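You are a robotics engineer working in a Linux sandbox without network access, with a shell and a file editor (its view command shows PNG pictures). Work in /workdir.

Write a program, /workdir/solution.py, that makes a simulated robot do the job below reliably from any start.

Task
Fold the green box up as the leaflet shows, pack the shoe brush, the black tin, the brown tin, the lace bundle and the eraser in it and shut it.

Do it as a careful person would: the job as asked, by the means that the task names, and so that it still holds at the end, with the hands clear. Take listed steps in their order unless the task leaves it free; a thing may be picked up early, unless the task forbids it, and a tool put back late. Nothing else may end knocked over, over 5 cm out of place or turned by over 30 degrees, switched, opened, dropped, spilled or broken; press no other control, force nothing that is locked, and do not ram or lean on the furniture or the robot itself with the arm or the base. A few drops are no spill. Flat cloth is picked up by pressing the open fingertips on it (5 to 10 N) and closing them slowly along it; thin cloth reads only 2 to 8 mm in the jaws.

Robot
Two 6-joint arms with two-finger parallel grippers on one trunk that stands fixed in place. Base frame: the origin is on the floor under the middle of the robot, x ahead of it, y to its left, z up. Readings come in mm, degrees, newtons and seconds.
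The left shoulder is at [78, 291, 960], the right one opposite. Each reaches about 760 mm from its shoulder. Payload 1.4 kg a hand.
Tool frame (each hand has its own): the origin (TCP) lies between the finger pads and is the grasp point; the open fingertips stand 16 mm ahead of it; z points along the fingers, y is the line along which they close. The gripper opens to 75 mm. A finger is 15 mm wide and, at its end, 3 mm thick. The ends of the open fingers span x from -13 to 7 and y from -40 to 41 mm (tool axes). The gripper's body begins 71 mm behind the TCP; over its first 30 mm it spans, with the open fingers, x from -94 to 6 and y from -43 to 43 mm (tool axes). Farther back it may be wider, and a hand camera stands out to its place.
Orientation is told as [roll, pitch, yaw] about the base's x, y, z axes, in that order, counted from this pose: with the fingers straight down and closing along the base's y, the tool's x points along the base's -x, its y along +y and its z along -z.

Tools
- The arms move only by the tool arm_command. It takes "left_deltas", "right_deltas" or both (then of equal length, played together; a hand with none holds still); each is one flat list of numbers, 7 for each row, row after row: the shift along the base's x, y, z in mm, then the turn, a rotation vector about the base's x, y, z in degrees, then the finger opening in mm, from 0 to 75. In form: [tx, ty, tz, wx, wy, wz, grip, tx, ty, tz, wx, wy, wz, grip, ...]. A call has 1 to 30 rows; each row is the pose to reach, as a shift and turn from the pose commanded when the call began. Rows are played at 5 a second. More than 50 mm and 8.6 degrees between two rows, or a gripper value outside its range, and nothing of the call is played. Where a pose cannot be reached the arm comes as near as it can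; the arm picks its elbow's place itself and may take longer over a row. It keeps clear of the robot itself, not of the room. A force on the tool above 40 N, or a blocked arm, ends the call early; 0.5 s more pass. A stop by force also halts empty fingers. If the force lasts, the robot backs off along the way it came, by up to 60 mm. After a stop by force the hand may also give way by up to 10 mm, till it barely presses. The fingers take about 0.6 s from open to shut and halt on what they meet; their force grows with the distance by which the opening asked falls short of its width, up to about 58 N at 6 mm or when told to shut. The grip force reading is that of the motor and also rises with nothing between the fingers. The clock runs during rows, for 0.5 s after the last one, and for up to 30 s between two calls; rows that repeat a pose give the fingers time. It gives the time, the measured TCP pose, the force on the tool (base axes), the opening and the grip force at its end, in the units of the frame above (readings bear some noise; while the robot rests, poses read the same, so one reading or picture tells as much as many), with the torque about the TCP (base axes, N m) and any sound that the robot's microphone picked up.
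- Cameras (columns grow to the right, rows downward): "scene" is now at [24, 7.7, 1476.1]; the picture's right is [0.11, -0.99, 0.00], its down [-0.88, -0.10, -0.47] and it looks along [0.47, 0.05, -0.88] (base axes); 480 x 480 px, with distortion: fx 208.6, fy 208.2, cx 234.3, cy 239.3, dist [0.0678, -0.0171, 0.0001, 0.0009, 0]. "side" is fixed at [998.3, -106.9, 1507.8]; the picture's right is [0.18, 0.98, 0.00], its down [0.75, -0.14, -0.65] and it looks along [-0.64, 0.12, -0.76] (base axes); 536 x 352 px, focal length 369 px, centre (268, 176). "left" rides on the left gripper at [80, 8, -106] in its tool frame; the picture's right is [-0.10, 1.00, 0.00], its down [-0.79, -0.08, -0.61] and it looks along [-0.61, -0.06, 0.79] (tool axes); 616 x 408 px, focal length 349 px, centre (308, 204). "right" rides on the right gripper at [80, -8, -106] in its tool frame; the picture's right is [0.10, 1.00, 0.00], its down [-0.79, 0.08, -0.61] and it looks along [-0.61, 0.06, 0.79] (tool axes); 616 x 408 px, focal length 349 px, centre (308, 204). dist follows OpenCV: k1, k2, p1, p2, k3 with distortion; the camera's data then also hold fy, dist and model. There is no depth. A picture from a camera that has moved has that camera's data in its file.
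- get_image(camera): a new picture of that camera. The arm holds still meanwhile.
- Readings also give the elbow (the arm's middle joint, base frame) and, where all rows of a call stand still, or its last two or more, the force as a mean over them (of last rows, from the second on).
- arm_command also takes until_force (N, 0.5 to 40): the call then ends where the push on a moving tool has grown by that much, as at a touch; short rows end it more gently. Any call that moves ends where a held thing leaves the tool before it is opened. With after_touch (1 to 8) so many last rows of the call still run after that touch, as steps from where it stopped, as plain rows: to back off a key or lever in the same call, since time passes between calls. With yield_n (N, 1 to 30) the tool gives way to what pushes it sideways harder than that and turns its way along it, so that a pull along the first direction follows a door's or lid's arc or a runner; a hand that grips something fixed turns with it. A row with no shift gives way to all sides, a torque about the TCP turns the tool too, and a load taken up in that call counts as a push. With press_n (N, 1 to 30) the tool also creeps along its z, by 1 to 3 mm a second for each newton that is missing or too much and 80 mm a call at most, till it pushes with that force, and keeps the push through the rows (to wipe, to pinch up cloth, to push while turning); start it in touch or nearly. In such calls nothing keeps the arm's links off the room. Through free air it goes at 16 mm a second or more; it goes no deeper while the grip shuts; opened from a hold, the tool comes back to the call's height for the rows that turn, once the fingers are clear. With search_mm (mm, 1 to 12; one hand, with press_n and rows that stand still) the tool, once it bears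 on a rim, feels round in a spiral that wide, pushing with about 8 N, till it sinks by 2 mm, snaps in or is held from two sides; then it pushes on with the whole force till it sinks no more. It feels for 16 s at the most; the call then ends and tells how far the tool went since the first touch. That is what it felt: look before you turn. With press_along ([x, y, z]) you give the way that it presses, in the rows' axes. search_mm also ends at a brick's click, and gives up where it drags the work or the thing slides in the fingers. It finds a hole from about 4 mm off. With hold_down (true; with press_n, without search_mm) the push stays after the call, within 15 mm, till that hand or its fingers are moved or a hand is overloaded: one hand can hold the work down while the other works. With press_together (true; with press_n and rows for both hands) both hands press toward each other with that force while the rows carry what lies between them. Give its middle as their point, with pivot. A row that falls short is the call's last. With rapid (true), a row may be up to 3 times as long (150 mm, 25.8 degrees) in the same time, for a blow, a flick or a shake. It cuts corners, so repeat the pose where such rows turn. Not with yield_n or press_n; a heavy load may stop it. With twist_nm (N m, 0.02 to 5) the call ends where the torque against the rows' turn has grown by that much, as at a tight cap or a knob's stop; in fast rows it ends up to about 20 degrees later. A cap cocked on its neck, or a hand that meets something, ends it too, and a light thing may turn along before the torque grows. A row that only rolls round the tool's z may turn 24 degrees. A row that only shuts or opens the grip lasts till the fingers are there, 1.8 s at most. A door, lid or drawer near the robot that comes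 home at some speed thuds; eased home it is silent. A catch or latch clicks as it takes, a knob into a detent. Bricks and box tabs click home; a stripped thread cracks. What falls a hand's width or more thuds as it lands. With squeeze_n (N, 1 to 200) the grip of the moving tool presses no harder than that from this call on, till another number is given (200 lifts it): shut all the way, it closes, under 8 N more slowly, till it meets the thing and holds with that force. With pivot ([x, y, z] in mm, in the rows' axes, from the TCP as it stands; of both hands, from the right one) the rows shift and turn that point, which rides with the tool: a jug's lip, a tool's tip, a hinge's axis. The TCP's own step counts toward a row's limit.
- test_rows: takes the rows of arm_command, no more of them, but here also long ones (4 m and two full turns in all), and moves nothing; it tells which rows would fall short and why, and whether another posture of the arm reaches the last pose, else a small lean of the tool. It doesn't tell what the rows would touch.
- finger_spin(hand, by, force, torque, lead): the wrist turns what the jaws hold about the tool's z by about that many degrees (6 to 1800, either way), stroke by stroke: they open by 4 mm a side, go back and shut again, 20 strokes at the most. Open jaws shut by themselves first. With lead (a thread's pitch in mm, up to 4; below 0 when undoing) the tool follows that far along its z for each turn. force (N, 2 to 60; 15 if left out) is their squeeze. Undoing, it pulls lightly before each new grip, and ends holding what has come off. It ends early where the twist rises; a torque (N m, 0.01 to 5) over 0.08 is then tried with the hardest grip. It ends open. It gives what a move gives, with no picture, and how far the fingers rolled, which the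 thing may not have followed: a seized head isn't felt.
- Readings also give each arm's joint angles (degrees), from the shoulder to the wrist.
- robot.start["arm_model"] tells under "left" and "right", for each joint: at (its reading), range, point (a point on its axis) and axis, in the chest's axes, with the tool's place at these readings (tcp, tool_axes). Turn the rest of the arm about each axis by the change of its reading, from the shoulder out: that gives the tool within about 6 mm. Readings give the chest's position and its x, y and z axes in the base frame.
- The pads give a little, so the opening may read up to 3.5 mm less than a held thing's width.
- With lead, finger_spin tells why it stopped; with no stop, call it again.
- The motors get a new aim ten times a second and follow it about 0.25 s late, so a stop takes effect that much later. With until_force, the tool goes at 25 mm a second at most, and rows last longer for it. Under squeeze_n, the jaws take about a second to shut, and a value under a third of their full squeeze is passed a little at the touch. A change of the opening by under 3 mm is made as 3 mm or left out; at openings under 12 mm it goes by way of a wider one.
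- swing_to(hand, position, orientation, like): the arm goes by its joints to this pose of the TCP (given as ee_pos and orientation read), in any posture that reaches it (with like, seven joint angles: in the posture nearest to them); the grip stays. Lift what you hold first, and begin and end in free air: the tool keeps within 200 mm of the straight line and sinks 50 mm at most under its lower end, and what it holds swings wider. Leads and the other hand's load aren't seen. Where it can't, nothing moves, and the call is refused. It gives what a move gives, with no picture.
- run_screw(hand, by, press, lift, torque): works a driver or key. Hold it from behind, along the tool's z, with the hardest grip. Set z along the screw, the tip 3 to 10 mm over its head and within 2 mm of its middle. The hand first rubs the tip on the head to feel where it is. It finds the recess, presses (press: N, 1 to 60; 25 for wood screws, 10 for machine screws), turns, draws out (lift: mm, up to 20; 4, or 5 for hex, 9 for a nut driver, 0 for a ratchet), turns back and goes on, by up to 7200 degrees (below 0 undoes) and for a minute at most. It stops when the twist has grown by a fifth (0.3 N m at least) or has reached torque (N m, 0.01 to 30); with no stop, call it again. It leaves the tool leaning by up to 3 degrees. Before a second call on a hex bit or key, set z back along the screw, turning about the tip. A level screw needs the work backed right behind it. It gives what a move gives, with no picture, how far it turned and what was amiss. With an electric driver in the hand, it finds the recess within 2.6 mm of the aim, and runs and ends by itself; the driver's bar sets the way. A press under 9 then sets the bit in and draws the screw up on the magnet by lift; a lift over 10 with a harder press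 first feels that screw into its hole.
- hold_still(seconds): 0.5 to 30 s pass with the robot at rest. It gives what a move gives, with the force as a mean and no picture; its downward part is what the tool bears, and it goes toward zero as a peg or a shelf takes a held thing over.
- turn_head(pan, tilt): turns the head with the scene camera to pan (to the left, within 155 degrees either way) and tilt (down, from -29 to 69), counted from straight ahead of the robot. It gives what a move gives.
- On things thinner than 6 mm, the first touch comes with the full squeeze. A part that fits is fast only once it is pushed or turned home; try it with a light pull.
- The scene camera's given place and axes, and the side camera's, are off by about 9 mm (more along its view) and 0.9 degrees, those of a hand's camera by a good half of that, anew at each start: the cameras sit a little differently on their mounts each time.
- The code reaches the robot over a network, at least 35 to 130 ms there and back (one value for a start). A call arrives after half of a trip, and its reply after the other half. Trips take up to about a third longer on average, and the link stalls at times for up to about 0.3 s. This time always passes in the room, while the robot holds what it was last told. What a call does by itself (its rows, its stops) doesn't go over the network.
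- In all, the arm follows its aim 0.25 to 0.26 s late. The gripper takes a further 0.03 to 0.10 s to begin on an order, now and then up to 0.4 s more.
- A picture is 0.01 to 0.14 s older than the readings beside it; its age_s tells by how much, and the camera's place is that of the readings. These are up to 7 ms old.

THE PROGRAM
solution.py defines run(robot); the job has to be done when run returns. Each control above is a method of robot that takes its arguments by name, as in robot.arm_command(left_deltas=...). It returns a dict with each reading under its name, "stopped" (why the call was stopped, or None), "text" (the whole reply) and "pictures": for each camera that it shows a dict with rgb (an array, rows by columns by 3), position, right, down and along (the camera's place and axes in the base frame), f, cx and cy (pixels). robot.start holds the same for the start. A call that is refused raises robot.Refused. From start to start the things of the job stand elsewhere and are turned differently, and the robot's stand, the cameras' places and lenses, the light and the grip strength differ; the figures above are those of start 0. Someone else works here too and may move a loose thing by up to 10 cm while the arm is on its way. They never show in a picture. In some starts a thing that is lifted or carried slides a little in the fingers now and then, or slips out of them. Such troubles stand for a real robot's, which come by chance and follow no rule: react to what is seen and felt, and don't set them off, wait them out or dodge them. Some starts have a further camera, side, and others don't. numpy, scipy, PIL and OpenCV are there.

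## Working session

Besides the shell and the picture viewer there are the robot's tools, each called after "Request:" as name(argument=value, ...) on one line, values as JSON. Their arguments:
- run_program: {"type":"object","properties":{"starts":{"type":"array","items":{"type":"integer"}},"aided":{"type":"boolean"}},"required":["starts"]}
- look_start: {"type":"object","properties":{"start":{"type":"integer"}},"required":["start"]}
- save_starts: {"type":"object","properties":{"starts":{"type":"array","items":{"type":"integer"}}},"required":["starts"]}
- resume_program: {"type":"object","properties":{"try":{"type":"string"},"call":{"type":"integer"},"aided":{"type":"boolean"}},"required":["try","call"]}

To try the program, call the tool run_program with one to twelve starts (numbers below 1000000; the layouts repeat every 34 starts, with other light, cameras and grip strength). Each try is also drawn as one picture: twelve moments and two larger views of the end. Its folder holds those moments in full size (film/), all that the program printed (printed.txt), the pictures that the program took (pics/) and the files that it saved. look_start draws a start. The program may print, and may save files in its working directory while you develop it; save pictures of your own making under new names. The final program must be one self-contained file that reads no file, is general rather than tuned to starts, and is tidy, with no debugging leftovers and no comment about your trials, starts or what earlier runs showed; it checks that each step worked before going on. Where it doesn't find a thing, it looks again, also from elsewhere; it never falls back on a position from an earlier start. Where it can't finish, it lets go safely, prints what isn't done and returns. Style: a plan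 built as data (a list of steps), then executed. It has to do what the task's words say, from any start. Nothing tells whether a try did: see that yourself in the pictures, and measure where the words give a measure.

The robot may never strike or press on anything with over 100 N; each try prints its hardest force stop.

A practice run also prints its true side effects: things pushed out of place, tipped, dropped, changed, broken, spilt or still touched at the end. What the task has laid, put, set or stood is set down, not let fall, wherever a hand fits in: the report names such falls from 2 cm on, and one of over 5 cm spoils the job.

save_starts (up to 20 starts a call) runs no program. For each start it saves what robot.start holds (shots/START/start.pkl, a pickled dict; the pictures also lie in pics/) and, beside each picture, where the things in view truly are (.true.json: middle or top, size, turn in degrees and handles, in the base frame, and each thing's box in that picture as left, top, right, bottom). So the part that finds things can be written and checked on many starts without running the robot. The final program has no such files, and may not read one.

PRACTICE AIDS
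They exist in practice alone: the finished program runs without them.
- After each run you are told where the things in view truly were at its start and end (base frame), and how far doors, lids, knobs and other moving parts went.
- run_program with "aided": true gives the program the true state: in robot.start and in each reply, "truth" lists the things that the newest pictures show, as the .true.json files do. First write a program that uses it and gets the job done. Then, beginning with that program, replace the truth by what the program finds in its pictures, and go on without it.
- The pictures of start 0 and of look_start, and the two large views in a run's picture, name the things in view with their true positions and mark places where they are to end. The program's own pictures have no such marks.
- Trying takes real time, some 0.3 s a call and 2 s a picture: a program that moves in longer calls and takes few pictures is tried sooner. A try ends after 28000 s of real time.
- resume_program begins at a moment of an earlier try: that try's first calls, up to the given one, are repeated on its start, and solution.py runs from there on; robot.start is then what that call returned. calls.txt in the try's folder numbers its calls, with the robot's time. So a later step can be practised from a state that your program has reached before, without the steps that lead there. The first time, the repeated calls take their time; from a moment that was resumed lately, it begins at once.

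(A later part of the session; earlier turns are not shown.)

Request:
run_program(starts=[2,12,1,3], aided=true)

```text
start 2: the program ran to its end; ended at 783 s after 345 calls; force stops 0; side effects: none; picture: runs/072_start2/film.png
truly, at the start (base frame, mm): green box middle [299.0, 164.0, 741.0], turned 66.0 degrees; shoe brush middle [590.0, -86.0, 760.0], turned -47.0 degrees; green box inside top [298.0, 165.0, 743.0], turned 66.0 degrees; black tin middle [630.0, 12.0, 759.0], turned -47.0 degrees; brown tin middle [691.0, -54.0, 759.0], turned -47.0 degrees; lace bundle middle [490.0, -124.0, 758.0], turned -47.0 degrees; eraser middle [557.0, -196.0, 759.0], turned -47.0 degrees; green box front wall middle [408.0, 116.0, 741.0], turned to -0.0 degrees (shut 90.0, open 0.0); green box left side middle [248.0, 47.0, 741.0], turned to 0.0 degrees (shut 90.0, open 0.0); green box wall top middle [435.0, 104.0, 741.0], turned to -0.0 degrees (shut 90.0, open 0.0); green box left front ear middle [355.0, -1.0, 741.0], turned to -0.0 degrees (shut 90.0, open 0.0); green box back wall middle [191.0, 212.0, 741.0], turned to -0.0 degrees (shut 90.0, open 0.0); green box right side middle [351.0, 281.0, 741.0], turned to 0.0 degrees (shut 90.0, open 0.0); green box inner wall middle [462.0, 92.0, 741.0], turned to -0.0 degrees (shut 90.0, open 0.0); green box left back ear middle [140.0, 94.0, 741.0], turned to 0.0 degrees (shut 90.0, open 0.0); green box right front ear middle [459.0, 234.0, 741.0], turned to -0.0 degrees (shut 90.0, open 0.0)
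truly, at the end (base frame, mm): green box middle [363.0, 138.0, 741.0], turned 66.0 degrees; shoe brush middle [591.0, -86.0, 760.0], turned -47.0 degrees; green box inside top [362.0, 139.0, 743.0], turned 66.0 degrees; black tin middle [630.0, 12.0, 759.0], turned -47.0 degrees; brown tin middle [691.0, -54.0, 759.0], turned -47.0 degrees; lace bundle middle [490.0, -124.0, 758.0], turned -47.0 degrees; eraser middle [557.0, -196.0, 759.0], turned -47.0 degrees; green box right lid wing middle [197.0, 342.0, 742.0], turned to 0.1 degrees (shut 90.0, open 0.0); green box right back ear middle [302.0, 287.0, 768.0], turned to -14.6 degrees (shut 90.0, open 0.0); yellow duster middle [335.0, 631.0, 756.0], its own corners [[373.0, 736.0, 741.0], [434.0, 638.0, 741.0], [413.0, 566.0, 771.0], [253.0, 555.0, 741.0]], 36% lying open; green box lid middle [152.0, 233.0, 741.0], turned to -0.0 degrees (shut 90.0, open 0.0); red flannel middle [151.0, 725.0, 758.0], its own corners [[74.0, 722.0, 741.0], [172.0, 668.0, 741.0], [278.0, 746.0, 741.0], [111.0, 842.0, 741.0]], 35% lying open; green box right side middle [405.0, 232.0, 768.0], turned to 86.6 degrees (shut 90.0, open 0.0); green box back wall middle [255.0, 187.0, 741.0], turned to 0.0 degrees (shut 90.0, open 0.0); box leaflet middle [554.0, 354.0, 873.0], turned -42.0 degrees; green box left lid wing middle [101.0, 127.0, 742.0], turned to 0.1 degrees (shut 90.0, open 0.0)
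truly, parts that move: green box front wall turns from 90 (shut) to 0 (open) degrees: -0 at the start, -0 to 2.4 on the way, 0.6 at the end; green box left side turns from 90 (shut) to 0 (open) degrees: 0 at the start, 0 to 1.2 on the way, 0 at the end; green box wall top turns from 90 (shut) to 0 (open) degrees: -0 at the start, -0 to 0.7 on the way, 0.7 at the end; green box left front ear turns from 90 (shut) to 0 (open) degrees: -0 at the start, -0 to 1.3 on the way, 1.3 at the end; green box back wall turns from 90 (shut) to 0 (open) degrees: -0 at the start, -2.1 to 0.1 on the way, 0 at the end; green box right side turns from 90 (shut) to 0 (open) degrees: 0 at the start, 0 to 147.8 on the way, 86.6 at the end; green box inner wall turns from 90 (shut) to 0 (open) degrees: -0 at the start, -0 to 0.5 on the way, 0.5 at the end; green box left back ear turns from 90 (shut) to 0 (open) degrees: 0 at the start, 0 to 0.1 on the way, 0.1 at the end
stopped at 1: could not raise the left side t=783 real=1119

start 12: the program ran to its end; ended at 66 s after 29 calls; force stops 1, the hardest at 40 N; side effects: none; picture: runs/072_start12/film.png
truly, at the start (base frame, mm): green box middle [339.0, 81.0, 741.0], turned 39.0 degrees; shoe brush middle [586.0, -159.0, 760.0], turned -49.0 degrees; green box inside top [338.0, 82.0, 743.0], turned 39.0 degrees; black tin middle [628.0, -63.0, 759.0], turned -49.0 degrees; brown tin middle [687.0, -131.0, 759.0], turned -49.0 degrees; lace bundle middle [484.0, -194.0, 758.0], turned -49.0 degrees; eraser middle [548.0, -268.0, 759.0], turned -49.0 degrees; green box left side middle [239.0, 0.0, 741.0], turned to 0.0 degrees (shut 90.0, open 0.0); green box back wall middle [264.0, 173.0, 741.0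], turned to -0.0 degrees (shut 90.0, open 0.0); green box left back ear middle [165.0, 92.0, 741.0], turned to 0.0 degrees (shut 90.0, open 0.0); green box left front ear middle [313.0, -91.0, 741.0], turned to -0.0 degrees (shut 90.0, open 0.0); green box front wall middle [413.0, -11.0, 741.0], turned to -0.0 degrees (shut 90.0, open 0.0); green box right side middle [438.0, 161.0, 741.0], turned to 0.0 degrees (shut 90.0, open 0.0); green box right back ear middle [364.0, 253.0, 741.0], turned to 0.0 degrees (shut 90.0, open 0.0); green box lid middle [193.0, 261.0, 741.0], turned to 0.0 degrees (shut 90.0, open 0.0); green box wall top middle [432.0, -34.0, 741.0], turned to -0.0 degrees (shut 90.0, open 0.0)
truly, at the end (base frame, mm): green box middle [345.0, 77.0, 741.0], turned 39.0 degrees; shoe brush middle [586.0, -159.0, 760.0], turned -49.0 degrees; green box inside top [343.0, 79.0, 743.0], turned 39.0 degrees; black tin middle [628.0, -63.0, 759.0], turned -49.0 degrees; brown tin middle [687.0, -131.0, 759.0], turned -49.0 degrees; lace bundle middle [484.0, -194.0, 758.0], turned -49.0 degrees; eraser middle [548.0, -268.0, 759.0], turned -49.0 degrees; green box right lid wing middle [289.0, 334.0, 742.0], turned to 0.0 degrees (shut 90.0, open 0.0); green box lid flap middle [131.0, 342.0, 741.0], turned to 0.0 degrees (shut 90.0, open 0.0); yellow duster middle [335.0, 560.0, 756.0], its own corners [[373.0, 665.0, 741.0], [434.0, 567.0, 741.0], [413.0, 496.0, 771.0], [253.0, 484.0, 741.0]], 36% lying open; green box lid middle [199.0, 257.0, 742.0], turned to -0.0 degrees (shut 90.0, open 0.0); red flannel middle [151.0, 654.0, 758.0], its own corners [[74.0, 651.0, 741.0], [172.0, 597.0, 741.0], [278.0, 676.0, 741.0], [111.0, 771.0, 741.0]],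 35% lying open; green box right back ear middle [370.0, 249.0, 742.0], turned to 0.1 degrees (shut 90.0, open 0.0); green box back wall middle [270.0, 169.0, 741.0], turned to 0.0 degrees (shut 90.0, open 0.0); green box left lid wing middle [105.0, 186.0, 742.0], turned to 0.0 degrees (shut 90.0, open 0.0); green box left front ear middle [319.0, -95.0, 742.0], turned to -0.0 degrees (shut 90.0, open 0.0)
truly, parts that move: green box left side turns from 90 (shut) to 0 (open) degrees: 0 at the start, 0 to 0.1 on the way, 0.1 at the end; green box back wall turns from 90 (shut) to 0 (open) degrees: -0 at the start, -0 to -0 on the way, 0 at the end; green box left back ear turns from 90 (shut) to 0 (open) degrees: 0 at the start, 0 to 0.1 on the way, 0.1 at the end; green box left front ear turns from 90 (shut) to 0 (open) degrees: -0 at the start, -0 to -0 on the way, -0 at the end; green box front wall turns from 90 (shut) to 0 (open) degrees: -0 at the start, -0 to 0.1 on the way, 0.1 at the end; green box right side turns from 90 (shut) to 0 (open) degrees: 0 at the start, 0 to 0.1 on the way, 0.1 at the end; green box right back ear turns from 90 (shut) to 0 (open) degrees: 0 at the start, 0 to 0.1 on the way, 0.1 at the end; green box lid turns from 90 (shut) to 0 (open) degrees: 0 at the start, 0 to 0 on the way, -0 at the end
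stopped at -1: a move was cut short: stopped in row 10 (left hand): the force on the tool passed its limit at 40 N (the readings are from after the stop); the commanded pose is now the measured one t=66 real=82

start 1: the program ran to its end; ended at 974 s after 417 calls; force stops 0; side effects: none; picture: runs/072_start1/film.png
truly, at the start (base frame, mm): green box middle [345.0, 188.0, 741.0], turned 59.0 degrees; shoe brush middle [599.0, -74.0, 760.0], turned -45.0 degrees; green box inside top [344.0, 189.0, 743.0], turned 59.0 degrees; black tin middle [635.0, 25.0, 759.0], turned -45.0 degrees; brown tin middle [698.0, -39.0, 759.0], turned -45.0 degrees; lace bundle middle [500.0, -116.0, 758.0], turned -45.0 degrees; eraser middle [569.0, -186.0, 759.0], turned -45.0 degrees; green box left side middle [279.0, 78.0, 741.0], turned to 0.0 degrees (shut 90.0, open 0.0); green box back wall middle [244.0, 249.0, 741.0], turned to -0.0 degrees (shut 90.0, open 0.0); green box left back ear middle [178.0, 139.0, 741.0], turned to 0.0 degrees (shut 90.0, open 0.0); green box front wall middle [447.0, 127.0, 741.0], turned to -0.0 degrees (shut 90.0, open 0.0); green box left front ear middle [380.0, 17.0, 741.0], turned to -0.0 degrees (shut 90.0, open 0.0); green box wall top middle [472.0, 111.0, 741.0], turned to -0.0 degrees (shut 90.0, open 0.0); green box right side middle [411.0, 298.0, 741.0], turned to 0.0 degrees (shut 90.0, open 0.0); green box right back ear middle [311.0, 358.0, 741.0], turned to 0.0 degrees (shut 90.0, open 0.0); green box inner wall middle [497.0, 96.0, 741.0], turned to -0.0 degrees (shut 90.0, open 0.0)
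truly, at the end (base frame, mm): green box middle [415.0, 176.0, 741.0], turned 89.0 degrees; shoe brush middle [599.0, -74.0, 760.0], turned -45.0 degrees; green box inside top [414.0, 176.0, 743.0], turned 89.0 degrees; black tin middle [635.0, 25.0, 759.0], turned -45.0 degrees; brown tin middle [698.0, -39.0, 759.0], turned -45.0 degrees; lace bundle middle [500.0, -116.0, 758.0], turned -45.0 degrees; eraser middle [569.0, -186.0, 759.0], turned -45.0 degrees; green box right back ear middle [302.0, 291.0, 768.0], turned to -20.8 degrees (shut 90.0, open 0.0); green box right lid wing middle [183.0, 299.0, 742.0], turned to 0.0 degrees (shut 90.0, open 0.0); green box right side middle [418.0, 278.0, 768.0], turned to 89.2 degrees (shut 90.0, open 0.0); yellow duster middle [370.0, 666.0, 756.0], its own corners [[408.0, 771.0, 741.0], [469.0, 673.0, 741.0], [448.0, 602.0, 771.0], [288.0, 590.0, 741.0]], 36% lying open; green box lid middle [184.0, 181.0, 741.0], turned to -0.0 degrees (shut 90.0, open 0.0); green box back wall middle [297.0, 179.0, 741.0], turned to 0.0 degrees (shut 90.0, open 0.0); red flannel middle [186.0, 760.0, 758.0], its own corners [[110.0, 757.0, 741.0], [207.0, 703.0, 741.0], [314.0, 782.0, 741.0], [147.0, 878.0, 741.0]], 35% lying open; yellow left-foot shoe last middle [536.0, -663.0, 1074.0], turned 141.0 degrees; yellow right-foot shoe last middle [628.0, -572.0, 1074.0], turned 144.0 degrees
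truly, parts that move: green box left side turns from 90 (shut) to 0 (open) degrees: 0 at the start, 0 to 2.8 on the way, 0 at the end; green box back wall turns from 90 (shut) to 0 (open) degrees: -0 at the start, -0.5 to 0.2 on the way, 0 at the end; green box left back ear turns from 90 (shut) to 0 (open) degrees: 0 at the start, 0 to 0.1 on the way, 0.1 at the end; green box front wall turns from 90 (shut) to 0 (open) degrees: -0 at the start, -0 to 0.4 on the way, 0.3 at the end; green box left front ear turns from 90 (shut) to 0 (open) degrees: -0 at the start, -0 to 0.4 on the way, 0.4 at the end; green box wall top turns from 90 (shut) to 0 (open) degrees: -0 at the start, -0 to -0 on the way, 0 at the end; green box right side turns from 90 (shut) to 0 (open) degrees: 0 at the start, 0 to 151.9 on the way, 89.2 at the end; green box right back ear turns from 90 (shut) to 0 (open) degrees: 0 at the start, -47.1 to 0.1 on the way, -20.8 at the end
stopped at 1: could not raise the left side t=974 real=1292

start 3: the program ran to its end; ended at 1717 s after 733 calls; force stops 0; side effects: none; picture: runs/072_start3/film.png
truly, at the start (base frame, mm): green box middle [342.0, 208.0, 741.0], turned 81.0 degrees; shoe brush middle [614.0, -18.0, 760.0], turned -44.0 degrees; green box inside top [340.0, 208.0, 743.0], turned 81.0 degrees; black tin middle [647.0, 82.0, 759.0], turned -44.0 degrees; brown tin middle [712.0, 19.0, 759.0], turned -44.0 degrees; lace bundle middle [515.0, -62.0, 758.0], turned -44.0 degrees; eraser middle [586.0, -130.0, 759.0], turned -44.0 degrees; green box back wall middle [225.0, 226.0, 741.0], turned to -0.0 degrees (shut 90.0, open 0.0); green box left side middle [322.0, 81.0, 741.0], turned to 0.0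 degrees (shut 90.0, open 0.0); green box left back ear middle [206.0, 99.0, 741.0], turned to 0.0 degrees (shut 90.0, open 0.0); yellow left-foot shoe last middle [501.0, -627.0, 1074.0], turned 141.0 degrees; green box front wall middle [459.0, 189.0, 741.0], turned to -0.0 degrees (shut 90.0, open 0.0); green box right side middle [362.0, 334.0, 741.0], turned to 0.0 degrees (shut 90.0, open 0.0); green box left front ear middle [438.0, 63.0, 741.0], turned to -0.0 degrees (shut 90.0, open 0.0); green box right back ear middle [246.0, 352.0, 741.0], turned to 0.0 degrees (shut 90.0, open 0.0); green box lid middle [114.0, 243.0, 741.0], turned to -0.0 degrees (shut 90.0, open 0.0)
truly, at the end (base frame, mm): green box middle [374.0, 170.0, 741.0], turned -162.0 degrees; shoe brush middle [614.0, -18.0, 760.0], turned -44.0 degrees; green box inside top [374.0, 168.0, 743.0], turned -162.0 degrees; black tin middle [647.0, 82.0, 759.0], turned -44.0 degrees; brown tin middle [712.0, 19.0, 759.0], turned -44.0 degrees; lace bundle middle [515.0, -62.0, 758.0], turned -44.0 degrees; eraser middle [586.0, -130.0, 759.0], turned -44.0 degrees; green box wall top middle [346.0, 254.0, 795.0], turned to 79.0 degrees (shut 90.0, open 0.0); green box front wall middle [345.0, 257.0, 768.0], turned to 89.6 degrees (shut 90.0, open 0.0); green box right front ear middle [277.0, 230.0, 769.0], turned to 89.6 degrees (shut 90.0, open 0.0); green box inner wall middle [347.0, 250.0, 770.0], turned to 100.0 degrees (shut 90.0, open 0.0); green box left front ear middle [414.0, 276.0, 767.0], turned to 89.6 degrees (shut 90.0, open 0.0); yellow left-foot shoe last middle [501.0, -627.0, 1074.0], turned 141.0 degrees; yellow duster middle [334.0, 701.0, 756.0], its own corners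 [[372.0, 807.0, 741.0], [433.0, 709.0, 741.0], [413.0, 637.0, 771.0], [252.0, 625.0, 741.0]], 36% lying open; box leaflet middle [565.0, 453.0, 873.0], turned -50.0 degrees; yellow right-foot shoe last middle [593.0, -536.0, 1074.0], turned 144.0 degrees
truly, parts that move: green box back wall turns from 90 (shut) to 0 (open) degrees: -0 at the start, -1.2 to 75.9 on the way, 34 at the end; green box left side turns from 90 (shut) to 0 (open) degrees: 0 at the start, 0 to 146.3 on the way, 91.4 at the end; green box left back ear turns from 90 (shut) to 0 (open) degrees: 0 at the start, -12.2 to 148.5 on the way, 88 at the end; green box front wall turns from 90 (shut) to 0 (open) degrees: -0 at the start, -0 to 91.9 on the way, 89.6 at the end; green box right side turns from 90 (shut) to 0 (open) degrees: 0 at the start, 0 to 146.7 on the way, 88.7 at the end; green box left front ear turns from 90 (shut) to 0 (open) degrees: -0 at the start, -27.8 to 145.8 on the way, 89.6 at the end; green box right back ear turns from 90 (shut) to 0 (open) degrees: 0 at the start, -27.9 to 145.8 on the way, 86.3 at the end; green box lid turns from 90 (shut) to 0 (open) degrees: -0 at the start, -2 to 41.8 on the way, 17.8 at the end
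stopped at 13: could not pack the shoe brush t=1716 real=2857
```

```bash
cd /workdir; cat src/h_*; cat src/j_*
```

```text
# ---------------------------------------------------------------- the strokes


def settled(angle):
    """The angle to which a crease springs back after it was held at this one."""
    return np.interp(angle, [0, 13, 15.5, 20, 42, 64, 95, 146, 180], [0, .5, 1.4, 4.5, 18.5, 33, 55, 86.7, 107])


def morph(a, b, step):
    """The shapes on the way from one box to another."""
    most = max(abs(b.folds[name] - a.folds[name]) for name in PANELS)
    return [a.folded({name: a.folds[name] + (b.folds[name] - a.folds[name]) * t for name in PANELS})
            for t in spread(0, 1, step / most)]


def bent(box, name, angle, load, squeeze):
    """The box with a panel pushed to an angle at the far edge; the creases on the way to that edge give a little."""
    give = min(angle - box.folds[name], 20) * load
    give *= .5 + .0045 * squeeze * min(give, 15)
    more = {"front": {"top": 1, "inner": .9}}.get(name, {})
    return box.folded({name: angle, **{other: box.folds[other] + share * give for other, share in more.items()}})


@stroke
def lifting(box, name, leaf, spot, flip, skew, lean, stages):
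    """A finger's pad pushes the edge of a flat panel and lifts it by friction.

    Each stage bends the crease farther, lets it spring back and so leaves the finger more room under the edge.
    """
    out, spot, grip = PANELS[leaf][1], np.array([*spot, -CARD / 2]), 50
    outward = box.R @ out
    R = attitude(-Z * cos(8) - outward * sin(8), flip * cross(Z, outward) * cos(skew) - outward * sin(skew))
    R = R @ rot(-lean * Y)
    side = np.sign(dot(R[:, 1], outward))
    pad = (RIM + grip / 2 * Y) * [1, side, 1]
    end = np.array([6.5 * np.sign(lean or skew), side * grip / 2, 16])
    move = Move(family(name) + ["base"], .3 * skew + .3 * abs(lean))
    move.add("near", box, box.on(leaf, spot) + 9 * outward + 35 * Z, R, grip, tip=end)
    stages = [(top, squeeze) for top, squeeze in stages[:-1] if settled(top) + 2 > box.folds[name]] + [stages[-1]]
    for stage, (top, squeeze) in enumerate(stages):
        edge = box.on(leaf, spot)
        depth = np.clip(edge[2] - TABLE, 0, 12)
        down = -3 * Z * (depth < 12)
        for part, shift, force in (("sink", 9 * outward + 6 * Z, 0 * Z), ("sink", 8 * outward + 2 * Z, 0 * Z),
                                   ("sink", 7 * outward, down / 3), ("sink", 7 * outward, down), ("meet", 7 * outward, down),
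                                   ("meet", 0 * Z, down - squeeze * outward), ("meet", 0 * Z, down / 3 - squeeze * outward)):
            move.add(f"{part} {stage}", box, edge - depth * Z + shift, R, grip, force, end)

        def push(part, angle, load):
            now = bent(box, name, angle, load, squeeze)
            axes, p = now.frames[leaf][0], now.on(leaf, spot)
            tip = end - depth * Z
            if axes[2, 2] < 0:
                p, tip = meeting(now, leaf, now.on(leaf, spot - depth * out), R, pad, axes[:, 2])
            force = folding_force(now, name, p, load * resistance(box, name, angle))
            origin, axis = now.crease(name)
            force -= squeeze * np.interp(angle, [25, 65], [1, 0]) * unit(p - origin - dot(p - origin, axis) * axis)
            move.add(part, now, p, R, grip, force, tip)

        for angle in spread(box.folds[name], top, top / 12 + 1.5):
            push(f"lift {stage}", angle, 1)
        rest = settled(top)
        for angle in spread(top, rest + 3.5 - 23 * (top > 100), top / 8 + 2)[1:]:
            push(f"ease {stage}", angle, max((angle - rest) / (top - rest), 0) * .8)
        box = box.folded({name: rest})
        p, R, grip, _ = move.ways[-1]
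        move.add(f"ease {stage}", move.boxes[-1], p, R, grip, tip=0 * Z)
        move.add(f"ease {stage}", box, p + 10 * outward, R, grip, tip=0 * Z)
    move.add("away", box, p + 15 * outward + 40 * Z, R, grip, tip=0 * Z)
    return move


STANCES = [(0, 0), (12, 0), (24, 0), (0, 20), (15, 20), (0, -18)]   # the skew and the lean of a lifting finger


def side_moves(box, name):
    return [lifting(box, name, name, (PANELS[name][1][0] * 154.4, v), flip, *stance, ((16, 8.5), (36, 7.5), (153, 5)))
            for v in (-70, -35, 0, 35, 70) for flip in (1, -1) for stance in STANCES]


def front_moves(box):
    return [lifting(box, "front", "inner", (u, -203.3), flip, *stance, ((13.5, 8.5), (42, 4), (88, 3)))
            for u in (-85, -25, 25, 85) for flip in (1, -1) for stance in STANCES if stance[0] < 20]


@stroke
def pinching(box, name, spot, heading, flip, top, steady, brushes=()):
    """The fingers pinch a panel at a spot, pointing along a heading in its plane, and turn it about its crease.

    Meanwhile the other creases stand as in `steady`, and the fingers may brush some other panels.
    """
    heading, spot = np.array([cos(heading), sin(heading), 0]), np.array([*spot, 0])
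    relative = attitude(heading, flip * cross(Z, heading))
    move = Move([name, *brushes], max(146 - top, 0) / 5)

    def add(part, now, grip, load=0., back=0):
        p, moment = now.on(name, spot - back * heading), load * resistance(box, name, now.folds[name])
        move.add(part, now, p, now.frames[name][0] @ relative, grip, tip=8 * Z, moment=moment * now.crease(name)[1])

    add("near", box, 30, back=45)
    add("meet", box, 30)
    add("shut", box, 0)
    folded, rest = box.folded({**steady, name: top}), box.folded({name: settled(top)})
    for now in morph(box, folded, 8):
        add("fold", now, 0, 1)
    for now in morph(folded, rest, 10)[1:]:
        add("ease", now, 0, .8 * (now.folds[name] - settled(top)) / (top - settled(top)))
    add("open", move.boxes[-1], 20)
    add("away", move.boxes[-1], 20, back=45)
    return move


def ear_moves(box, name):
    """Where the wrist cannot roll all the way, an ear is folded in two strokes."""
    side, out = PANELS[name][:2]
    s, e = PANELS[side][1][0], out[1]
    return [pinching(box, name, (s * 143, e * 132), atan2(e * sin(slant), -s * cos(slant)), flip, top, {side: 87})
            for slant in (0, -15, 15) for flip in (1, -1) for top in (146, 120, 95) if top > box.folds[name] / .595 + 20]


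@stroke
def rolling(box, u, flip, slant, helpers):
    """The back and then the tip of one finger roll the front wall's flap over the ears; both fingers pinch it home."""
    inward, along = box.R @ Y, box.R @ X
    R = attitude(-Z * cos(slant) + along * sin(slant), flip * along)
    side, spot = np.sign(dot(R[:, 1], inward)), np.array([u, -190, -CARD / 2])
    move = Move(family("front") + ["base", "left front ear", "right front ear"], abs(slant) / 10)
    rest, move.helpers = [box.folds[name] for name in ("front", "top", "inner")], helpers
    shapes = np.array([rest, [90, rest[1] + 10, rest[2] + 8], [90, 45, 15], [90, 75, 15], [90, 90, 30], [90, 90, 60], [90, 90, 88]])

    def push(part, stage, load=1, off=0, up=0):
        front, top, inner = (np.interp(stage, range(len(shapes)), column) for column in shapes.T)
        now = box.folded(dict(front=front, top=top, inner=inner))
        normal, spot_now = now.frames["inner"][0][:, 2], now.on("inner", spot)
        grip = 58 if stage < 4 else dot(spot_now - box.origin, inward) + np.interp(stage, [4, 4.5], [99, 93])
        p, tip = meeting(now, "inner", spot_now, R, (RIM + grip / 2 * Y) * [1, side, 1], normal)
        force = load * normal * np.interp(stage, [0, 1, 1.3, 2, 6], [0, 2.7, 5, 7, 7.5])
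        force[:2] *= np.interp(stage, [4, 4.5], [1, 0])
        move.add(part, now, p - off * inward + up * Z, R, grip, force, tip)

    push("near", 0, 0, 12, 40)
    push("push", 0, 0, 12)
    for stage in spread(0, 4, .25):
        push("push", stage)
    for stage in spread(4, 6, .25)[1:]:
        push("roll", stage)
    now = move.boxes[-1]
    for part, grip, height in (("pinch", 0, 17), ("open", 25, 17), ("away", 25, 80)):
        move.add(part, now, box.place((u, -88, height)), R, grip)
    return move


def roll_moves(box):
    helpers = ridge_moves(box.folded(dict(front=90, top=90, inner=88)))
    return [rolling(box, u, flip, slant, helpers) for u in (-65, -35, 35, 65) for flip in (1, -1) for slant in (-20, 0, 20) if -flip * u < 50]


@stroke
def ridging(box, u, lean, flip, twist):
    """Shut fingers press the ridge of the rolled front wall down, so that its tabs drop into their slots."""
    R = box.R @ attitude(-Z * cos(lean) + X * sin(lean), flip * Y * cos(twist) + X * sin(twist))
    move = Move(family("front") + ["left front ear", "right front ear"], abs(twist) / 5 + abs(lean) / 10)
    for part, height, force in (("near", 28, 0), ("press", 4, 0), ("press", 0, 4), ("press", 0, 24), ("harder", 0, 29),
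                                ("away", 0, 0), ("away", 30, 0)):
        move.add(part, box, box.place((u, -87, 56 + height)), R, 0, -force * Z, lowest(R, fingers(0)))
    return move


def ridge_moves(box):
    return [ridging(box, u, lean, flip, twist) for u in (-80, -50, 50, 80) for lean in (-10, 0, 12, 25) * np.sign([-u])
            for flip in (1, -1) for twist in (-30, 0, 30)]


@stroke
def carrying(box, course, wall, along, slant, flip):
    """The fingers pinch a wall from above and lead the box along a course of places and folds."""
    boxes = [Box(*(where + (box.where - course[0][0]) * share), {**box.folds, **folds})
             for (where, folds), share in zip(course, np.linspace(1, 0, len(course)))]
    out, distance = PANELS[wall][1:3]
    heading = -out * cos(slant) + cross(Z, out) * sin(slant)
    spot = out * (distance + 21) + cross(Z, out) * along + 3.5 * Z * (wall == "front")
    relative = attitude(heading, flip * cross(Z, heading))
    touches = family(wall) + ["base", "left front ear", "right front ear"] if wall == "front" else [wall]
    move = Move(touches, 8 * (wall == "front"))

    def add(part, now, grip, back=0):
        tipped = np.clip(now.folds["base"] / 20, 0, 1) * (now.folds["base"] + 1 > now.folds["back"])
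        moment = tipped * resistance(boxes[0], "back", now.folds["back"])
        p = now.on(wall, spot - back * heading) + 2 * Z * (part == "carry")
        move.add(part, now, p, now.frames[wall][0] @ relative, grip, -2.5 * moment * Z, TIP, -moment * now.R[:, 0])

    add("near", boxes[0], 30, 55)
    add("meet", boxes[0], 30)
    add("shut", boxes[0], 0)
    for box in boxes:
        add("carry", box, 0)
    top = np.argmax([box.folds["base"] for box in boxes])
    move.parts["there"], move.parts["back"] = move.parts["carry"][:top + 1], move.parts["carry"][top:]
    add("open", boxes[-1], 30)
    add("away", boxes[-1], 30, 55)
    return move


def carry_moves(box, course, slants=(-30, -15, 0, 15, 30), spots=(-40, 0, 40)):
    return [carrying(box, course, wall, along, slant, flip) for wall in ("left", "right", "front") if box.folds[wall] > 70
            for along in spots for slant in slants for flip in (1, -1)]


def tipping(box, top=80):
    """The folds with which the tray is tipped onto its back wall (progress 0 to 1) and set down again (1 to 2)."""
    rest = settled(.87 * top) - 3
    up = [((a / top) ** 1.3, {"base": a, "back": max(a, box.folds["back"])}) for a in spread(0, top, 10)]
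    down = [(1 + max(1 - a / rest, 0), {"base": a, "back": max(a, rest)})
            for a in np.r_[spread(top, rest, 15)[1:], spread(rest, 0, 8)[1:]]]
    progress, folds = zip(*up, *down)
    return np.array(progress), folds


@stroke
def swinging(box, leaf, spot, flip, slant, lean, end):
    """The pad of an open finger pushes the lid up and over by its far edge, and lets it spring back."""
    R = box.R @ rot(lean * X) @ attitude(-Z * cos(slant) + X * sin(slant), flip * X)
    side, spot, backward = np.sign(dot(R[:, 1], box.R[:, 1])), np.array([*spot, -CARD / 2]), box.R[:, 1]
    move = Move(family("back") + ["base"], abs(slant) / 10 + (60 - end) / 4)

    def push(part, back, lid, load=0., shift=0):
        now = box.folded(dict(back=back, lid=lid))
        p, tip = now.on(leaf, spot), np.array([0, side * 37.5, -4])
        if back + lid > 90 + lean:
            p, tip = now.on(leaf, spot - 20 * Y), tip + 20 * Z
        move.add(part, now, p + shift, R, 75, folding_force(now, "lid", p, load * .3), tip)

    back, lid = box.folds["back"], box.folds["lid"]
    push("near", back, lid, shift=12 * backward - 45 * R[:, 2])
    push("push", back, lid, shift=12 * backward)
    for t in np.linspace(0, 1, 9):
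        push("push", back + (90 - back) * t, lid + 13 * t, .8 * t ** .5)
    for angle in spread(lid + 13, end, 8)[1:]:
        push("push", 90, angle, 1)
    for t in np.linspace(0, 1, 9)[1:]:
        push("ease", 90 - 45 * t, end + (settled(end) - 3 - end) * t, .8 * (1 - t))
    push("away", 45, settled(end) - 3, shift=20 * backward)
    push("away", 45, settled(end) - 3, shift=20 * backward + 45 * Z)
    return move


def swing_moves(box):
    return [swinging(box, "tuck", (u, 362), flip, slant, lean, end) for u in (-60, 0, 60) for flip in (1, -1)
            for slant in (-20, 0, 20) for lean in (-20, 0) for end in (60, 40)]


def wing_moves(box, name):
    """Near the end of the fold only slanted fingers have room between the wing and the lid."""
    s = PANELS[name][1][0]
    return [pinching(box, name, (s * 136, 289), -90 - s * slant, flip, top, {**steady, "tuck": -25 * (top > 140)}, ["tuck", "lid"])
            for top, flip, slants in ((162, -s, (8, 20, 35, 60)), (162, s, (24, 40, 60)), (100, -s, (0, 30, 50)), (100, s, (0, 20)))
            for slant in slants for steady in ({}, {"back": 65}, {"back": 85}) if top > box.folds[name] / .595 + 20]


def tuck_moves(box):
    return [pinching(box, "tuck", (side * u, 345), side * slant - 90, flip, top, steady) for flip in (1, -1) for side in (1, -1)
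            for u, slant in ((-40, 40), (0, 40), (0, 15), (40, 20)) for top in (146, 130, 116) for steady in ({}, {"back": 24})]


@stroke
def shutting(box, u, flip, slant, lean):
    """One finger pushes the lid over and down while the other one hooks the tuck in behind the front wall."""
    move = Move(family("back") + ["base"], abs(slant) / 10)
    backward = box.R[:, 1]

    def push(part, back, lid, tuck=None, force=None, shift=0, tilt=None):
        now = box.folded(dict(back=back, lid=lid, tuck=tuck or box.folds["tuck"]))
        tilt = np.interp(back + lid, [60, 150], [lean, 24]) if tilt is None else tilt
        R = box.R @ rot(tilt * X) @ attitude(-Z * cos(slant) + X * sin(slant), flip * X)
        side, grip = np.sign(dot(R[:, 1], backward)), move.ways[-1][2] if move.ways else 75
        p, depth = now.on("lid", (u, 317.5, -CARD / 2)), 42
        if back + lid > 90 + tilt:
            p, depth = now.on("lid", (u, 317.5 - 42, -CARD / 2)), 0
        if tuck:
            normal = now.frames["tuck"][0][:, 2]
            grip = min(dot(p - now.on("tuck", (u, 340, -CARD / 2)), normal) / dot(side * R[:, 1], normal), 75)
        force = folding_force(now, "lid", p, .27) if force is None else force
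        move.add(part, now, p + shift, R, grip, force, np.array([0, side * grip / 2, 16 - depth]))

    back, lid = box.folds["back"], box.folds["lid"]
< truncated lines 287-302 >
...14 * Z, tilt=-12)
    push("away", 90, 90, None, 0 * Z, tilt=-12)
    push("away", 90, 90, None, 0 * Z, 50 * Z, -12)
    return move


def shut_moves(box):
    return [shutting(box, u, flip, slant, lean) for u in (-50, 0, 50) for flip in (1, -1) for slant in (0, -15, 15) for lean in (-30, -10)]
# ---------------------------------------------------------------- the steps

# Where the free hand may press the box down (u, v, height).
FRONT_SPOTS = [(u, v, CARD) for u in (-60, -20, 20, 60) for v in (-40, 0, 40)]
TRAY_SPOTS = [(u, v, CARD) for u in (-45, 0, 45) for v in (-35, 10)]
RIM_SPOTS = [(u, v, 54.5) for u in (-101.5, 101.5) for v in (-60, -30, 20)]
SHUT_SPOTS = [spot for spot in RIM_SPOTS if spot[1] < 0] + [(u, -89, 56) for u in (-90, -60, 60, 90)]


class Job(Packer):
    """The steps of the leaflet. Each leaves in `box` what it expects; a look afterwards tells how it went."""

    def touch(self, hand):
        """Press on the blank's base in postures that differ much; gives the readings and the points of the tool that touch."""
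        room, _, spots, turns = self.holds(hand, [(0, -50, CARD), (0, 50, CARD)], -9 * Z, [self.box])
        good = (room > room.max(initial=0) - 10) & (PRESSES[turns, 2, 2] < -.85)
        holds, touches = list(zip(spots[good], turns[good])), []
        postures = [hand.posture(pressing(self.box, hold, height=40))[0] for hold in holds]
        for _ in range(2 * bool(holds)):
            i = cdist(postures, [hand.target]).argmax() if touches else cdist(postures, [hand.target]).argmin()
            self.travel({hand: (postures[i], 0)})
            self.move({hand: [pressing(self.box, holds[i], height=-10), pressing(self.box, holds[i], -7 * Z, -10)]}, 6, rest=2)
            touches.append((hand.actual() - hand.misreading(hand.read), PRESS_TIPS[holds[i][1]]))
            self.lift_off({hand: holds[i]})
        self.stand_back()
        return touches

    def get_ready(self):
        """Find the blank and the furniture, and measure the arms and the cameras on the blank."""
        for _ in range(4):
            self.note_furniture(self.find_box())
            views, touches = {}, {}
            for hand in self.hands:
                views[hand], touches[hand] = self.study(hand), self.touch(hand)
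            before, scene = self.box, self.find_box()
            if norm(self.box.where - before.where) < 5 and min(map(len, views.values())) > 4:
                self.box = calibrate(views, touches, before)
                locate(scene, self.box)
                eye, axes = scene.given
                self.head = (scene.eye - eye) @ axes, axes.T @ scene.axes
                self.note_furniture(scene)
                return self.find_board()
        raise Trouble("the arms could not be measured on the blank")

    def start(self, make, spots, press, need=12):
        """Begin the best of some moves, after shifting the box if the hands have too little room where it stands."""
        moves = make(self.box)
        score, *choice = self.choose(moves, self.box.where, spots, press)
        if score < need:
            better, place = self.survey(moves, spots, press)
            if better > score + 3:
                self.shift(place)
                score, *choice = self.choose(make(self.box), self.box.where, spots, press)
        return self.begin(*choice, press)

    def shift(self, place):
        """Slide the flat blank to a place, or lead it there by a wall, with a new grip whenever the wrist runs out."""
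        if max(self.box.folds["left"], self.box.folds["right"]) < 70:
            self.slide(*place)
            return self.look()
        for _ in range(4):
            here = self.box.where
            for share in (1, .6, .35):
                change = share * (place - here)
                moves = carry_moves(self.box, [(here + change * t, {}) for t in spread(0, 1, 25 / max(norm(change * [1, 1, 4]), 25))])
                if self.choose(moves, here)[0] > 8:
                    break
            self.carry(moves)
            self.look()
            if share == 1:
                return

    def pinch(self, hand, move, thickness):
        self.work(hand, move.parts["meet"], 12)
        self.grasp(hand, 0, squeeze_n=200)
        if abs(hand.opening - thickness + 1) > thickness / 2.2:
            raise Trouble("the fingers did not get hold of the card")

    def let_go(self, hand, move):
        self.carrying, self.box = False, move.boxes[-1]
        self.work(hand, move.parts["open"], rest=3)
        self.work(hand, move.parts["away"], 14)
        self.unhold()

    def carry(self, moves):
        hand, move = self.begin(*self.choose(moves, self.box.where)[1:])
        self.pinch(hand, move, 10 if "front" in move.touches else CARD)
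        self.carrying = True
        if len(move.parts["there"]) > 1:
            self.work(hand, move.parts["there"], 14)
            self.wait(8)
        self.work(hand, move.parts["back"], 14)
        self.let_go(hand, move)

    def lift(self, make, spots):
        hand, move = self.start(make, spots, 15, 14)
        count, shift = sum(part.startswith("lift") for part in move.parts), 0
        for stage in range(count):
            sink, lift = move.parts[f"sink {stage}"], move.parts[f"lift {stage}"]
            self.work(hand, sink, 8, shift)
            if sink[-1][3].any():
                shift -= hand.lag() * Z
            self.work(hand, move.parts[f"meet {stage}"], 8, shift)
            self.work(hand, lift, 5.5, shift)
            if stage == count - 1:
                self.insist(hand, lift[-1], shift)
                self.wait(8)
            elif norm(hand.lag()) > 24:
                raise Trouble("the finger slipped off the card's edge")
            self.work(hand, move.parts[f"ease {stage}"], 9, shift)
        self.box = move.boxes[-1]
        self.work(hand, move.parts["away"], 14)
        self.unhold()

    def insist(self, hand, waypoint, shift):
        """Push harder while the card holds the finger back."""
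        p, R, grip, wrench = waypoint
        for _ in range(3):
            force = norm(wrench[:3])
            behind = dot(hand.lag(), wrench[:3]) / force
            if behind < 3 or force > 12:
                break
            wrench = wrench * (1 + min(.4 * behind, 3.5) / force)
            self.work(hand, [(p, R, grip, wrench)], 5, shift, rest=2)

    def fold(self, make, spots, press, need=12):
        hand, move = self.start(make, spots, press, need)
        self.pinch(hand, move, CARD)
        self.work(hand, move.parts["fold"], 9)
        self.wait(8)
        self.work(hand, move.parts["ease"], 12)
        self.let_go(hand, move)

    def raise_side(self, name):
        inward = -PANELS[name][1][0]
        self.lift(lambda box: side_moves(box, name), [(inward * u, v, CARD) for u in (0, 40) for v in (-60, -20, 20, 60)])

    def fold_ear(self, name):
        rows = (0, 50, 118, 190) if "front" in name else (0, -50, -118 * (self.box.folds["front"] < 2))
        self.fold(lambda box: ear_moves(box, name), [(u, v, CARD) for u in (-65, -20, 20, 65) for v in rows], 8)

    def raise_front(self, _):
        self.lift(front_moves, FRONT_SPOTS)

    def roll_over(self, hand, push):
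        """Push the front wall's flap over the ears, easing off each time that it catches on them."""
        self.work(hand, push[:13], 6)
        (p, R, grip, wrench), goal = push[11], 13
        for _ in range(20):
            self.work(hand, [push[goal]], 6)
            behind = -hand.lag()[2]
            if behind > 6.5:
                self.work(hand, [(p, R, grip, .3 * wrench)], 6)
            elif goal == len(push) - 1:
                return
            goal = min(goal + (behind < 11), len(push) - 1)
        raise Trouble("the flap does not get past the ears")

    def lock_front(self, _):
        self.clicks = 0
        hand, move = self.start(roll_moves, FRONT_SPOTS, 15)
        self.roll_over(hand, move.parts["push"])
        self.work(hand, move.parts["roll"], 6)
        self.work(hand, move.parts["pinch"], 6, rest=4)
        if not 6 < hand.opening < 13:
            raise Trouble("the fingers did not get hold of the front wall")
        self.box, other = move.boxes[-1], self.other(hand)
        self.unhold()
        ridge = self.helper(hand, move, self.box.where, {})[1].anew(self.box)
        self.travel({other: other.posture(ridge.ways[0])}, parking=False)
        for part in ("press", "harder", "press", "harder"):
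            if not self.clicks:
                self.grasp(hand, 0)
                self.work(other, ridge.parts[part], 5, rest=3)
                self.grasp(hand, 20)
        self.work(hand, move.parts["away"], 12)
        self.work(other, ridge.parts["away"], 10)

    def tipping_plan(self, starts):
        """The best score, start and move for tipping the tray from one of these places.

        A course gives the box's place at the start, when it is tipped and at the end: it slides meanwhile, so that
        neither the tray nor the lid nor the hand meets anything.
        """
        box, random = self.box, self.random
        progress, folds = tipping(box)
        shapes = [box.folded(f) for f in folds]

        def places(courses, steps):
            return interp1d(range(3), courses, axis=1)(progress[steps])

        def clear(courses):
            free = 25 - norm(np.diff(courses, axis=1, prepend=box.where + 0 * courses[:, :1]) * [1, 1, 2]).sum(1) / 100
            for k in range(len(shapes) - 1, -1 if len(starts) > 1 else 2, -1):
                good = free > 0
                free[good] = np.minimum(free[good], 3 * self.space([shapes[k]], places(courses[good], k)))
            return free

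        def rate(courses, hand, move):
            scores = self.rate(hand, move, places(courses, np.clip(move.kept - 3, 0, len(shapes) - 1)))[0]
            return np.minimum(scores * .6 ** self.tried[move.name], clear(courses) if len(courses) < 99 else room)

        legs = random.normal(size=(5000, 3, 3)) * [60, 80, 35] * random.uniform(size=(5000, 3, 1)) * [[0], [2], [1.5]]
        courses = random.choice(starts, 5000)[:, None] + np.cumsum(legs, 1)
        room = clear(courses)
        courses, room = (part[np.argsort(-np.minimum(room, 12), kind="stable")[:250]] for part in (courses, room))
        moves = carry_moves(box, [(box.where, f) for f in folds], range(-45, 46, 15), (-60, -35, 0, 35, 60))
        for move in moves:
            move.kept = np.r_[0, 2:len(move.ways) - 2:2, len(move.ways) - 1]
        rated = [(rate(courses, hand, move), hand, move) for move in moves for hand in self.hands]
        found = []
        for scores, hand, move in sorted(rated, key=lambda r: -r[0].max())[:6]:
            course = courses[scores.argmax()]
            for size in (25, 20, 14, 10, 6, 4):
                near = np.r_[[course], course + size * random.normal(size=(50, 3, 3)) * [1, 1, .4] * [[len(starts) > 1], [1], [1]]]
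                scores = rate(near, hand, move)
                course = near[scores.argmax()]
            start, course = course[0], list(zip(places(course[None], slice(None))[0], folds))
            move = carrying(Box(*start, box.folds), course, *move.arguments[1:])
            found.append((min(scores.max(), self.choose([move], start)[0]), start, move))
        return max(found, key=lambda plan: plan[0])

    def raise_back(self, _):
        """Tip the tray onto its back wall, after shifting it if there is too little room for that where it stands."""
        score, _, move = self.tipping_plan(self.box.where[None])
        if score < 10:
            better, place, other = self.tipping_plan(self.places(self.box.where, 190, 400))
            if better > score + 3:
                self.shift(place)
                move = other.anew(self.box)
        self.carry([move])

    def raise_lid(self, _):
        hand, move = self.start(swing_moves, TRAY_SPOTS + RIM_SPOTS, 12)
        self.work(hand, move.parts["push"], 14)
        self.wait(8)
        self.box = move.boxes[-1]
        self.work(hand, move.parts["ease"] + move.parts["away"], 16)
        self.unhold()

    def fold_wing(self, name):
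        self.fold(lambda box: wing_moves(box, name), TRAY_SPOTS, 11, 9)

    def fold_tuck(self, _):
        self.fold(tuck_moves, TRAY_SPOTS + RIM_SPOTS, 12)

    def arrange(self, names):
        """Choose how these goods go into the tray, and shift the tray if the hands cannot fill it where it stands."""
        picks, box = {name: self.picks(name) for name in names}, self.box

        def best(place):
            effort = norm((place - box.where) * [1, 1, 3]) / 100
            return max(((self.rate_arrangement(slots, picks, Box(*place, box.folds)) - effort, place, slots)
                        for slots in ([self.arrangement] if len(names) < len(GOODS) else ARRANGEMENTS)), key=lambda plan: plan[0])

        score, place, self.arrangement = best(box.where)
        if score < 5:
            better, place, arrangement = max(map(best, self.places(box.where, 120, 100)[:30]), key=lambda plan: plan[0])
            if better > score + 1.5:
                self.arrangement = arrangement
                self.shift(place)

    def pack(self, name):
        missing = [other for other in GOODS if other not in self.goods]
        if missing:
            self.find_goods(missing)
        self.furniture = self.room + [self.board] + [as_block(other, *self.goods[other], 5) for other in GOODS if not self.packed(other)]
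        if not self.packed(name):
            self.arrange([other for other in GOODS if not self.packed(other)])
            self.put(name)

    def shut(self, _):
        hand, move = self.start(shut_moves, SHUT_SPOTS, 12)
        self.work(hand, move.parts["over"], 12, rest=2)
        self.box = move.boxes[move.held - 1]
        self.unhold()
        other = self.other(hand)
        self.travel({other: self.aside(other, move.swept(hand), move.keys[4])}, parking=False)
        for part in ("hook", "enter", "down", "press"):
            self.work(hand, move.parts[part], 8, rest=2)
        self.wait(8)
        self.box = move.boxes[-1]
        self.work(hand, move.parts["away"], 10)

    def back_off(self):
        """Let go, and draw the hands back from what they touch; shut fingers that hold the box down leave last."""
        self.carrying = False
        for hand in sorted(self.hands, key=lambda hand: -hand.opening):
            if self.hold and hand is self.hold[0]:
                self.hold = None
            p, R = hand.pose(hand.actual())
            grip = min(hand.opening + 18, 75) if hand.opening > .8 or hand.grip else 0
            for out in (unit(Z - 2 * R[:, 2]), -R[:, 2], Z) if self.clearance(hand, hand.actual(), grip, self.box.blocks()) < 15 else ():
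                with contextlib.suppress(Trouble):
                    self.work(hand, [(p, R, grip, np.zeros(6))], rest=3)
                    self.work(hand, [(p + 55 * out, R, grip, np.zeros(6))], 12)
                    break
        self.hold = None
```

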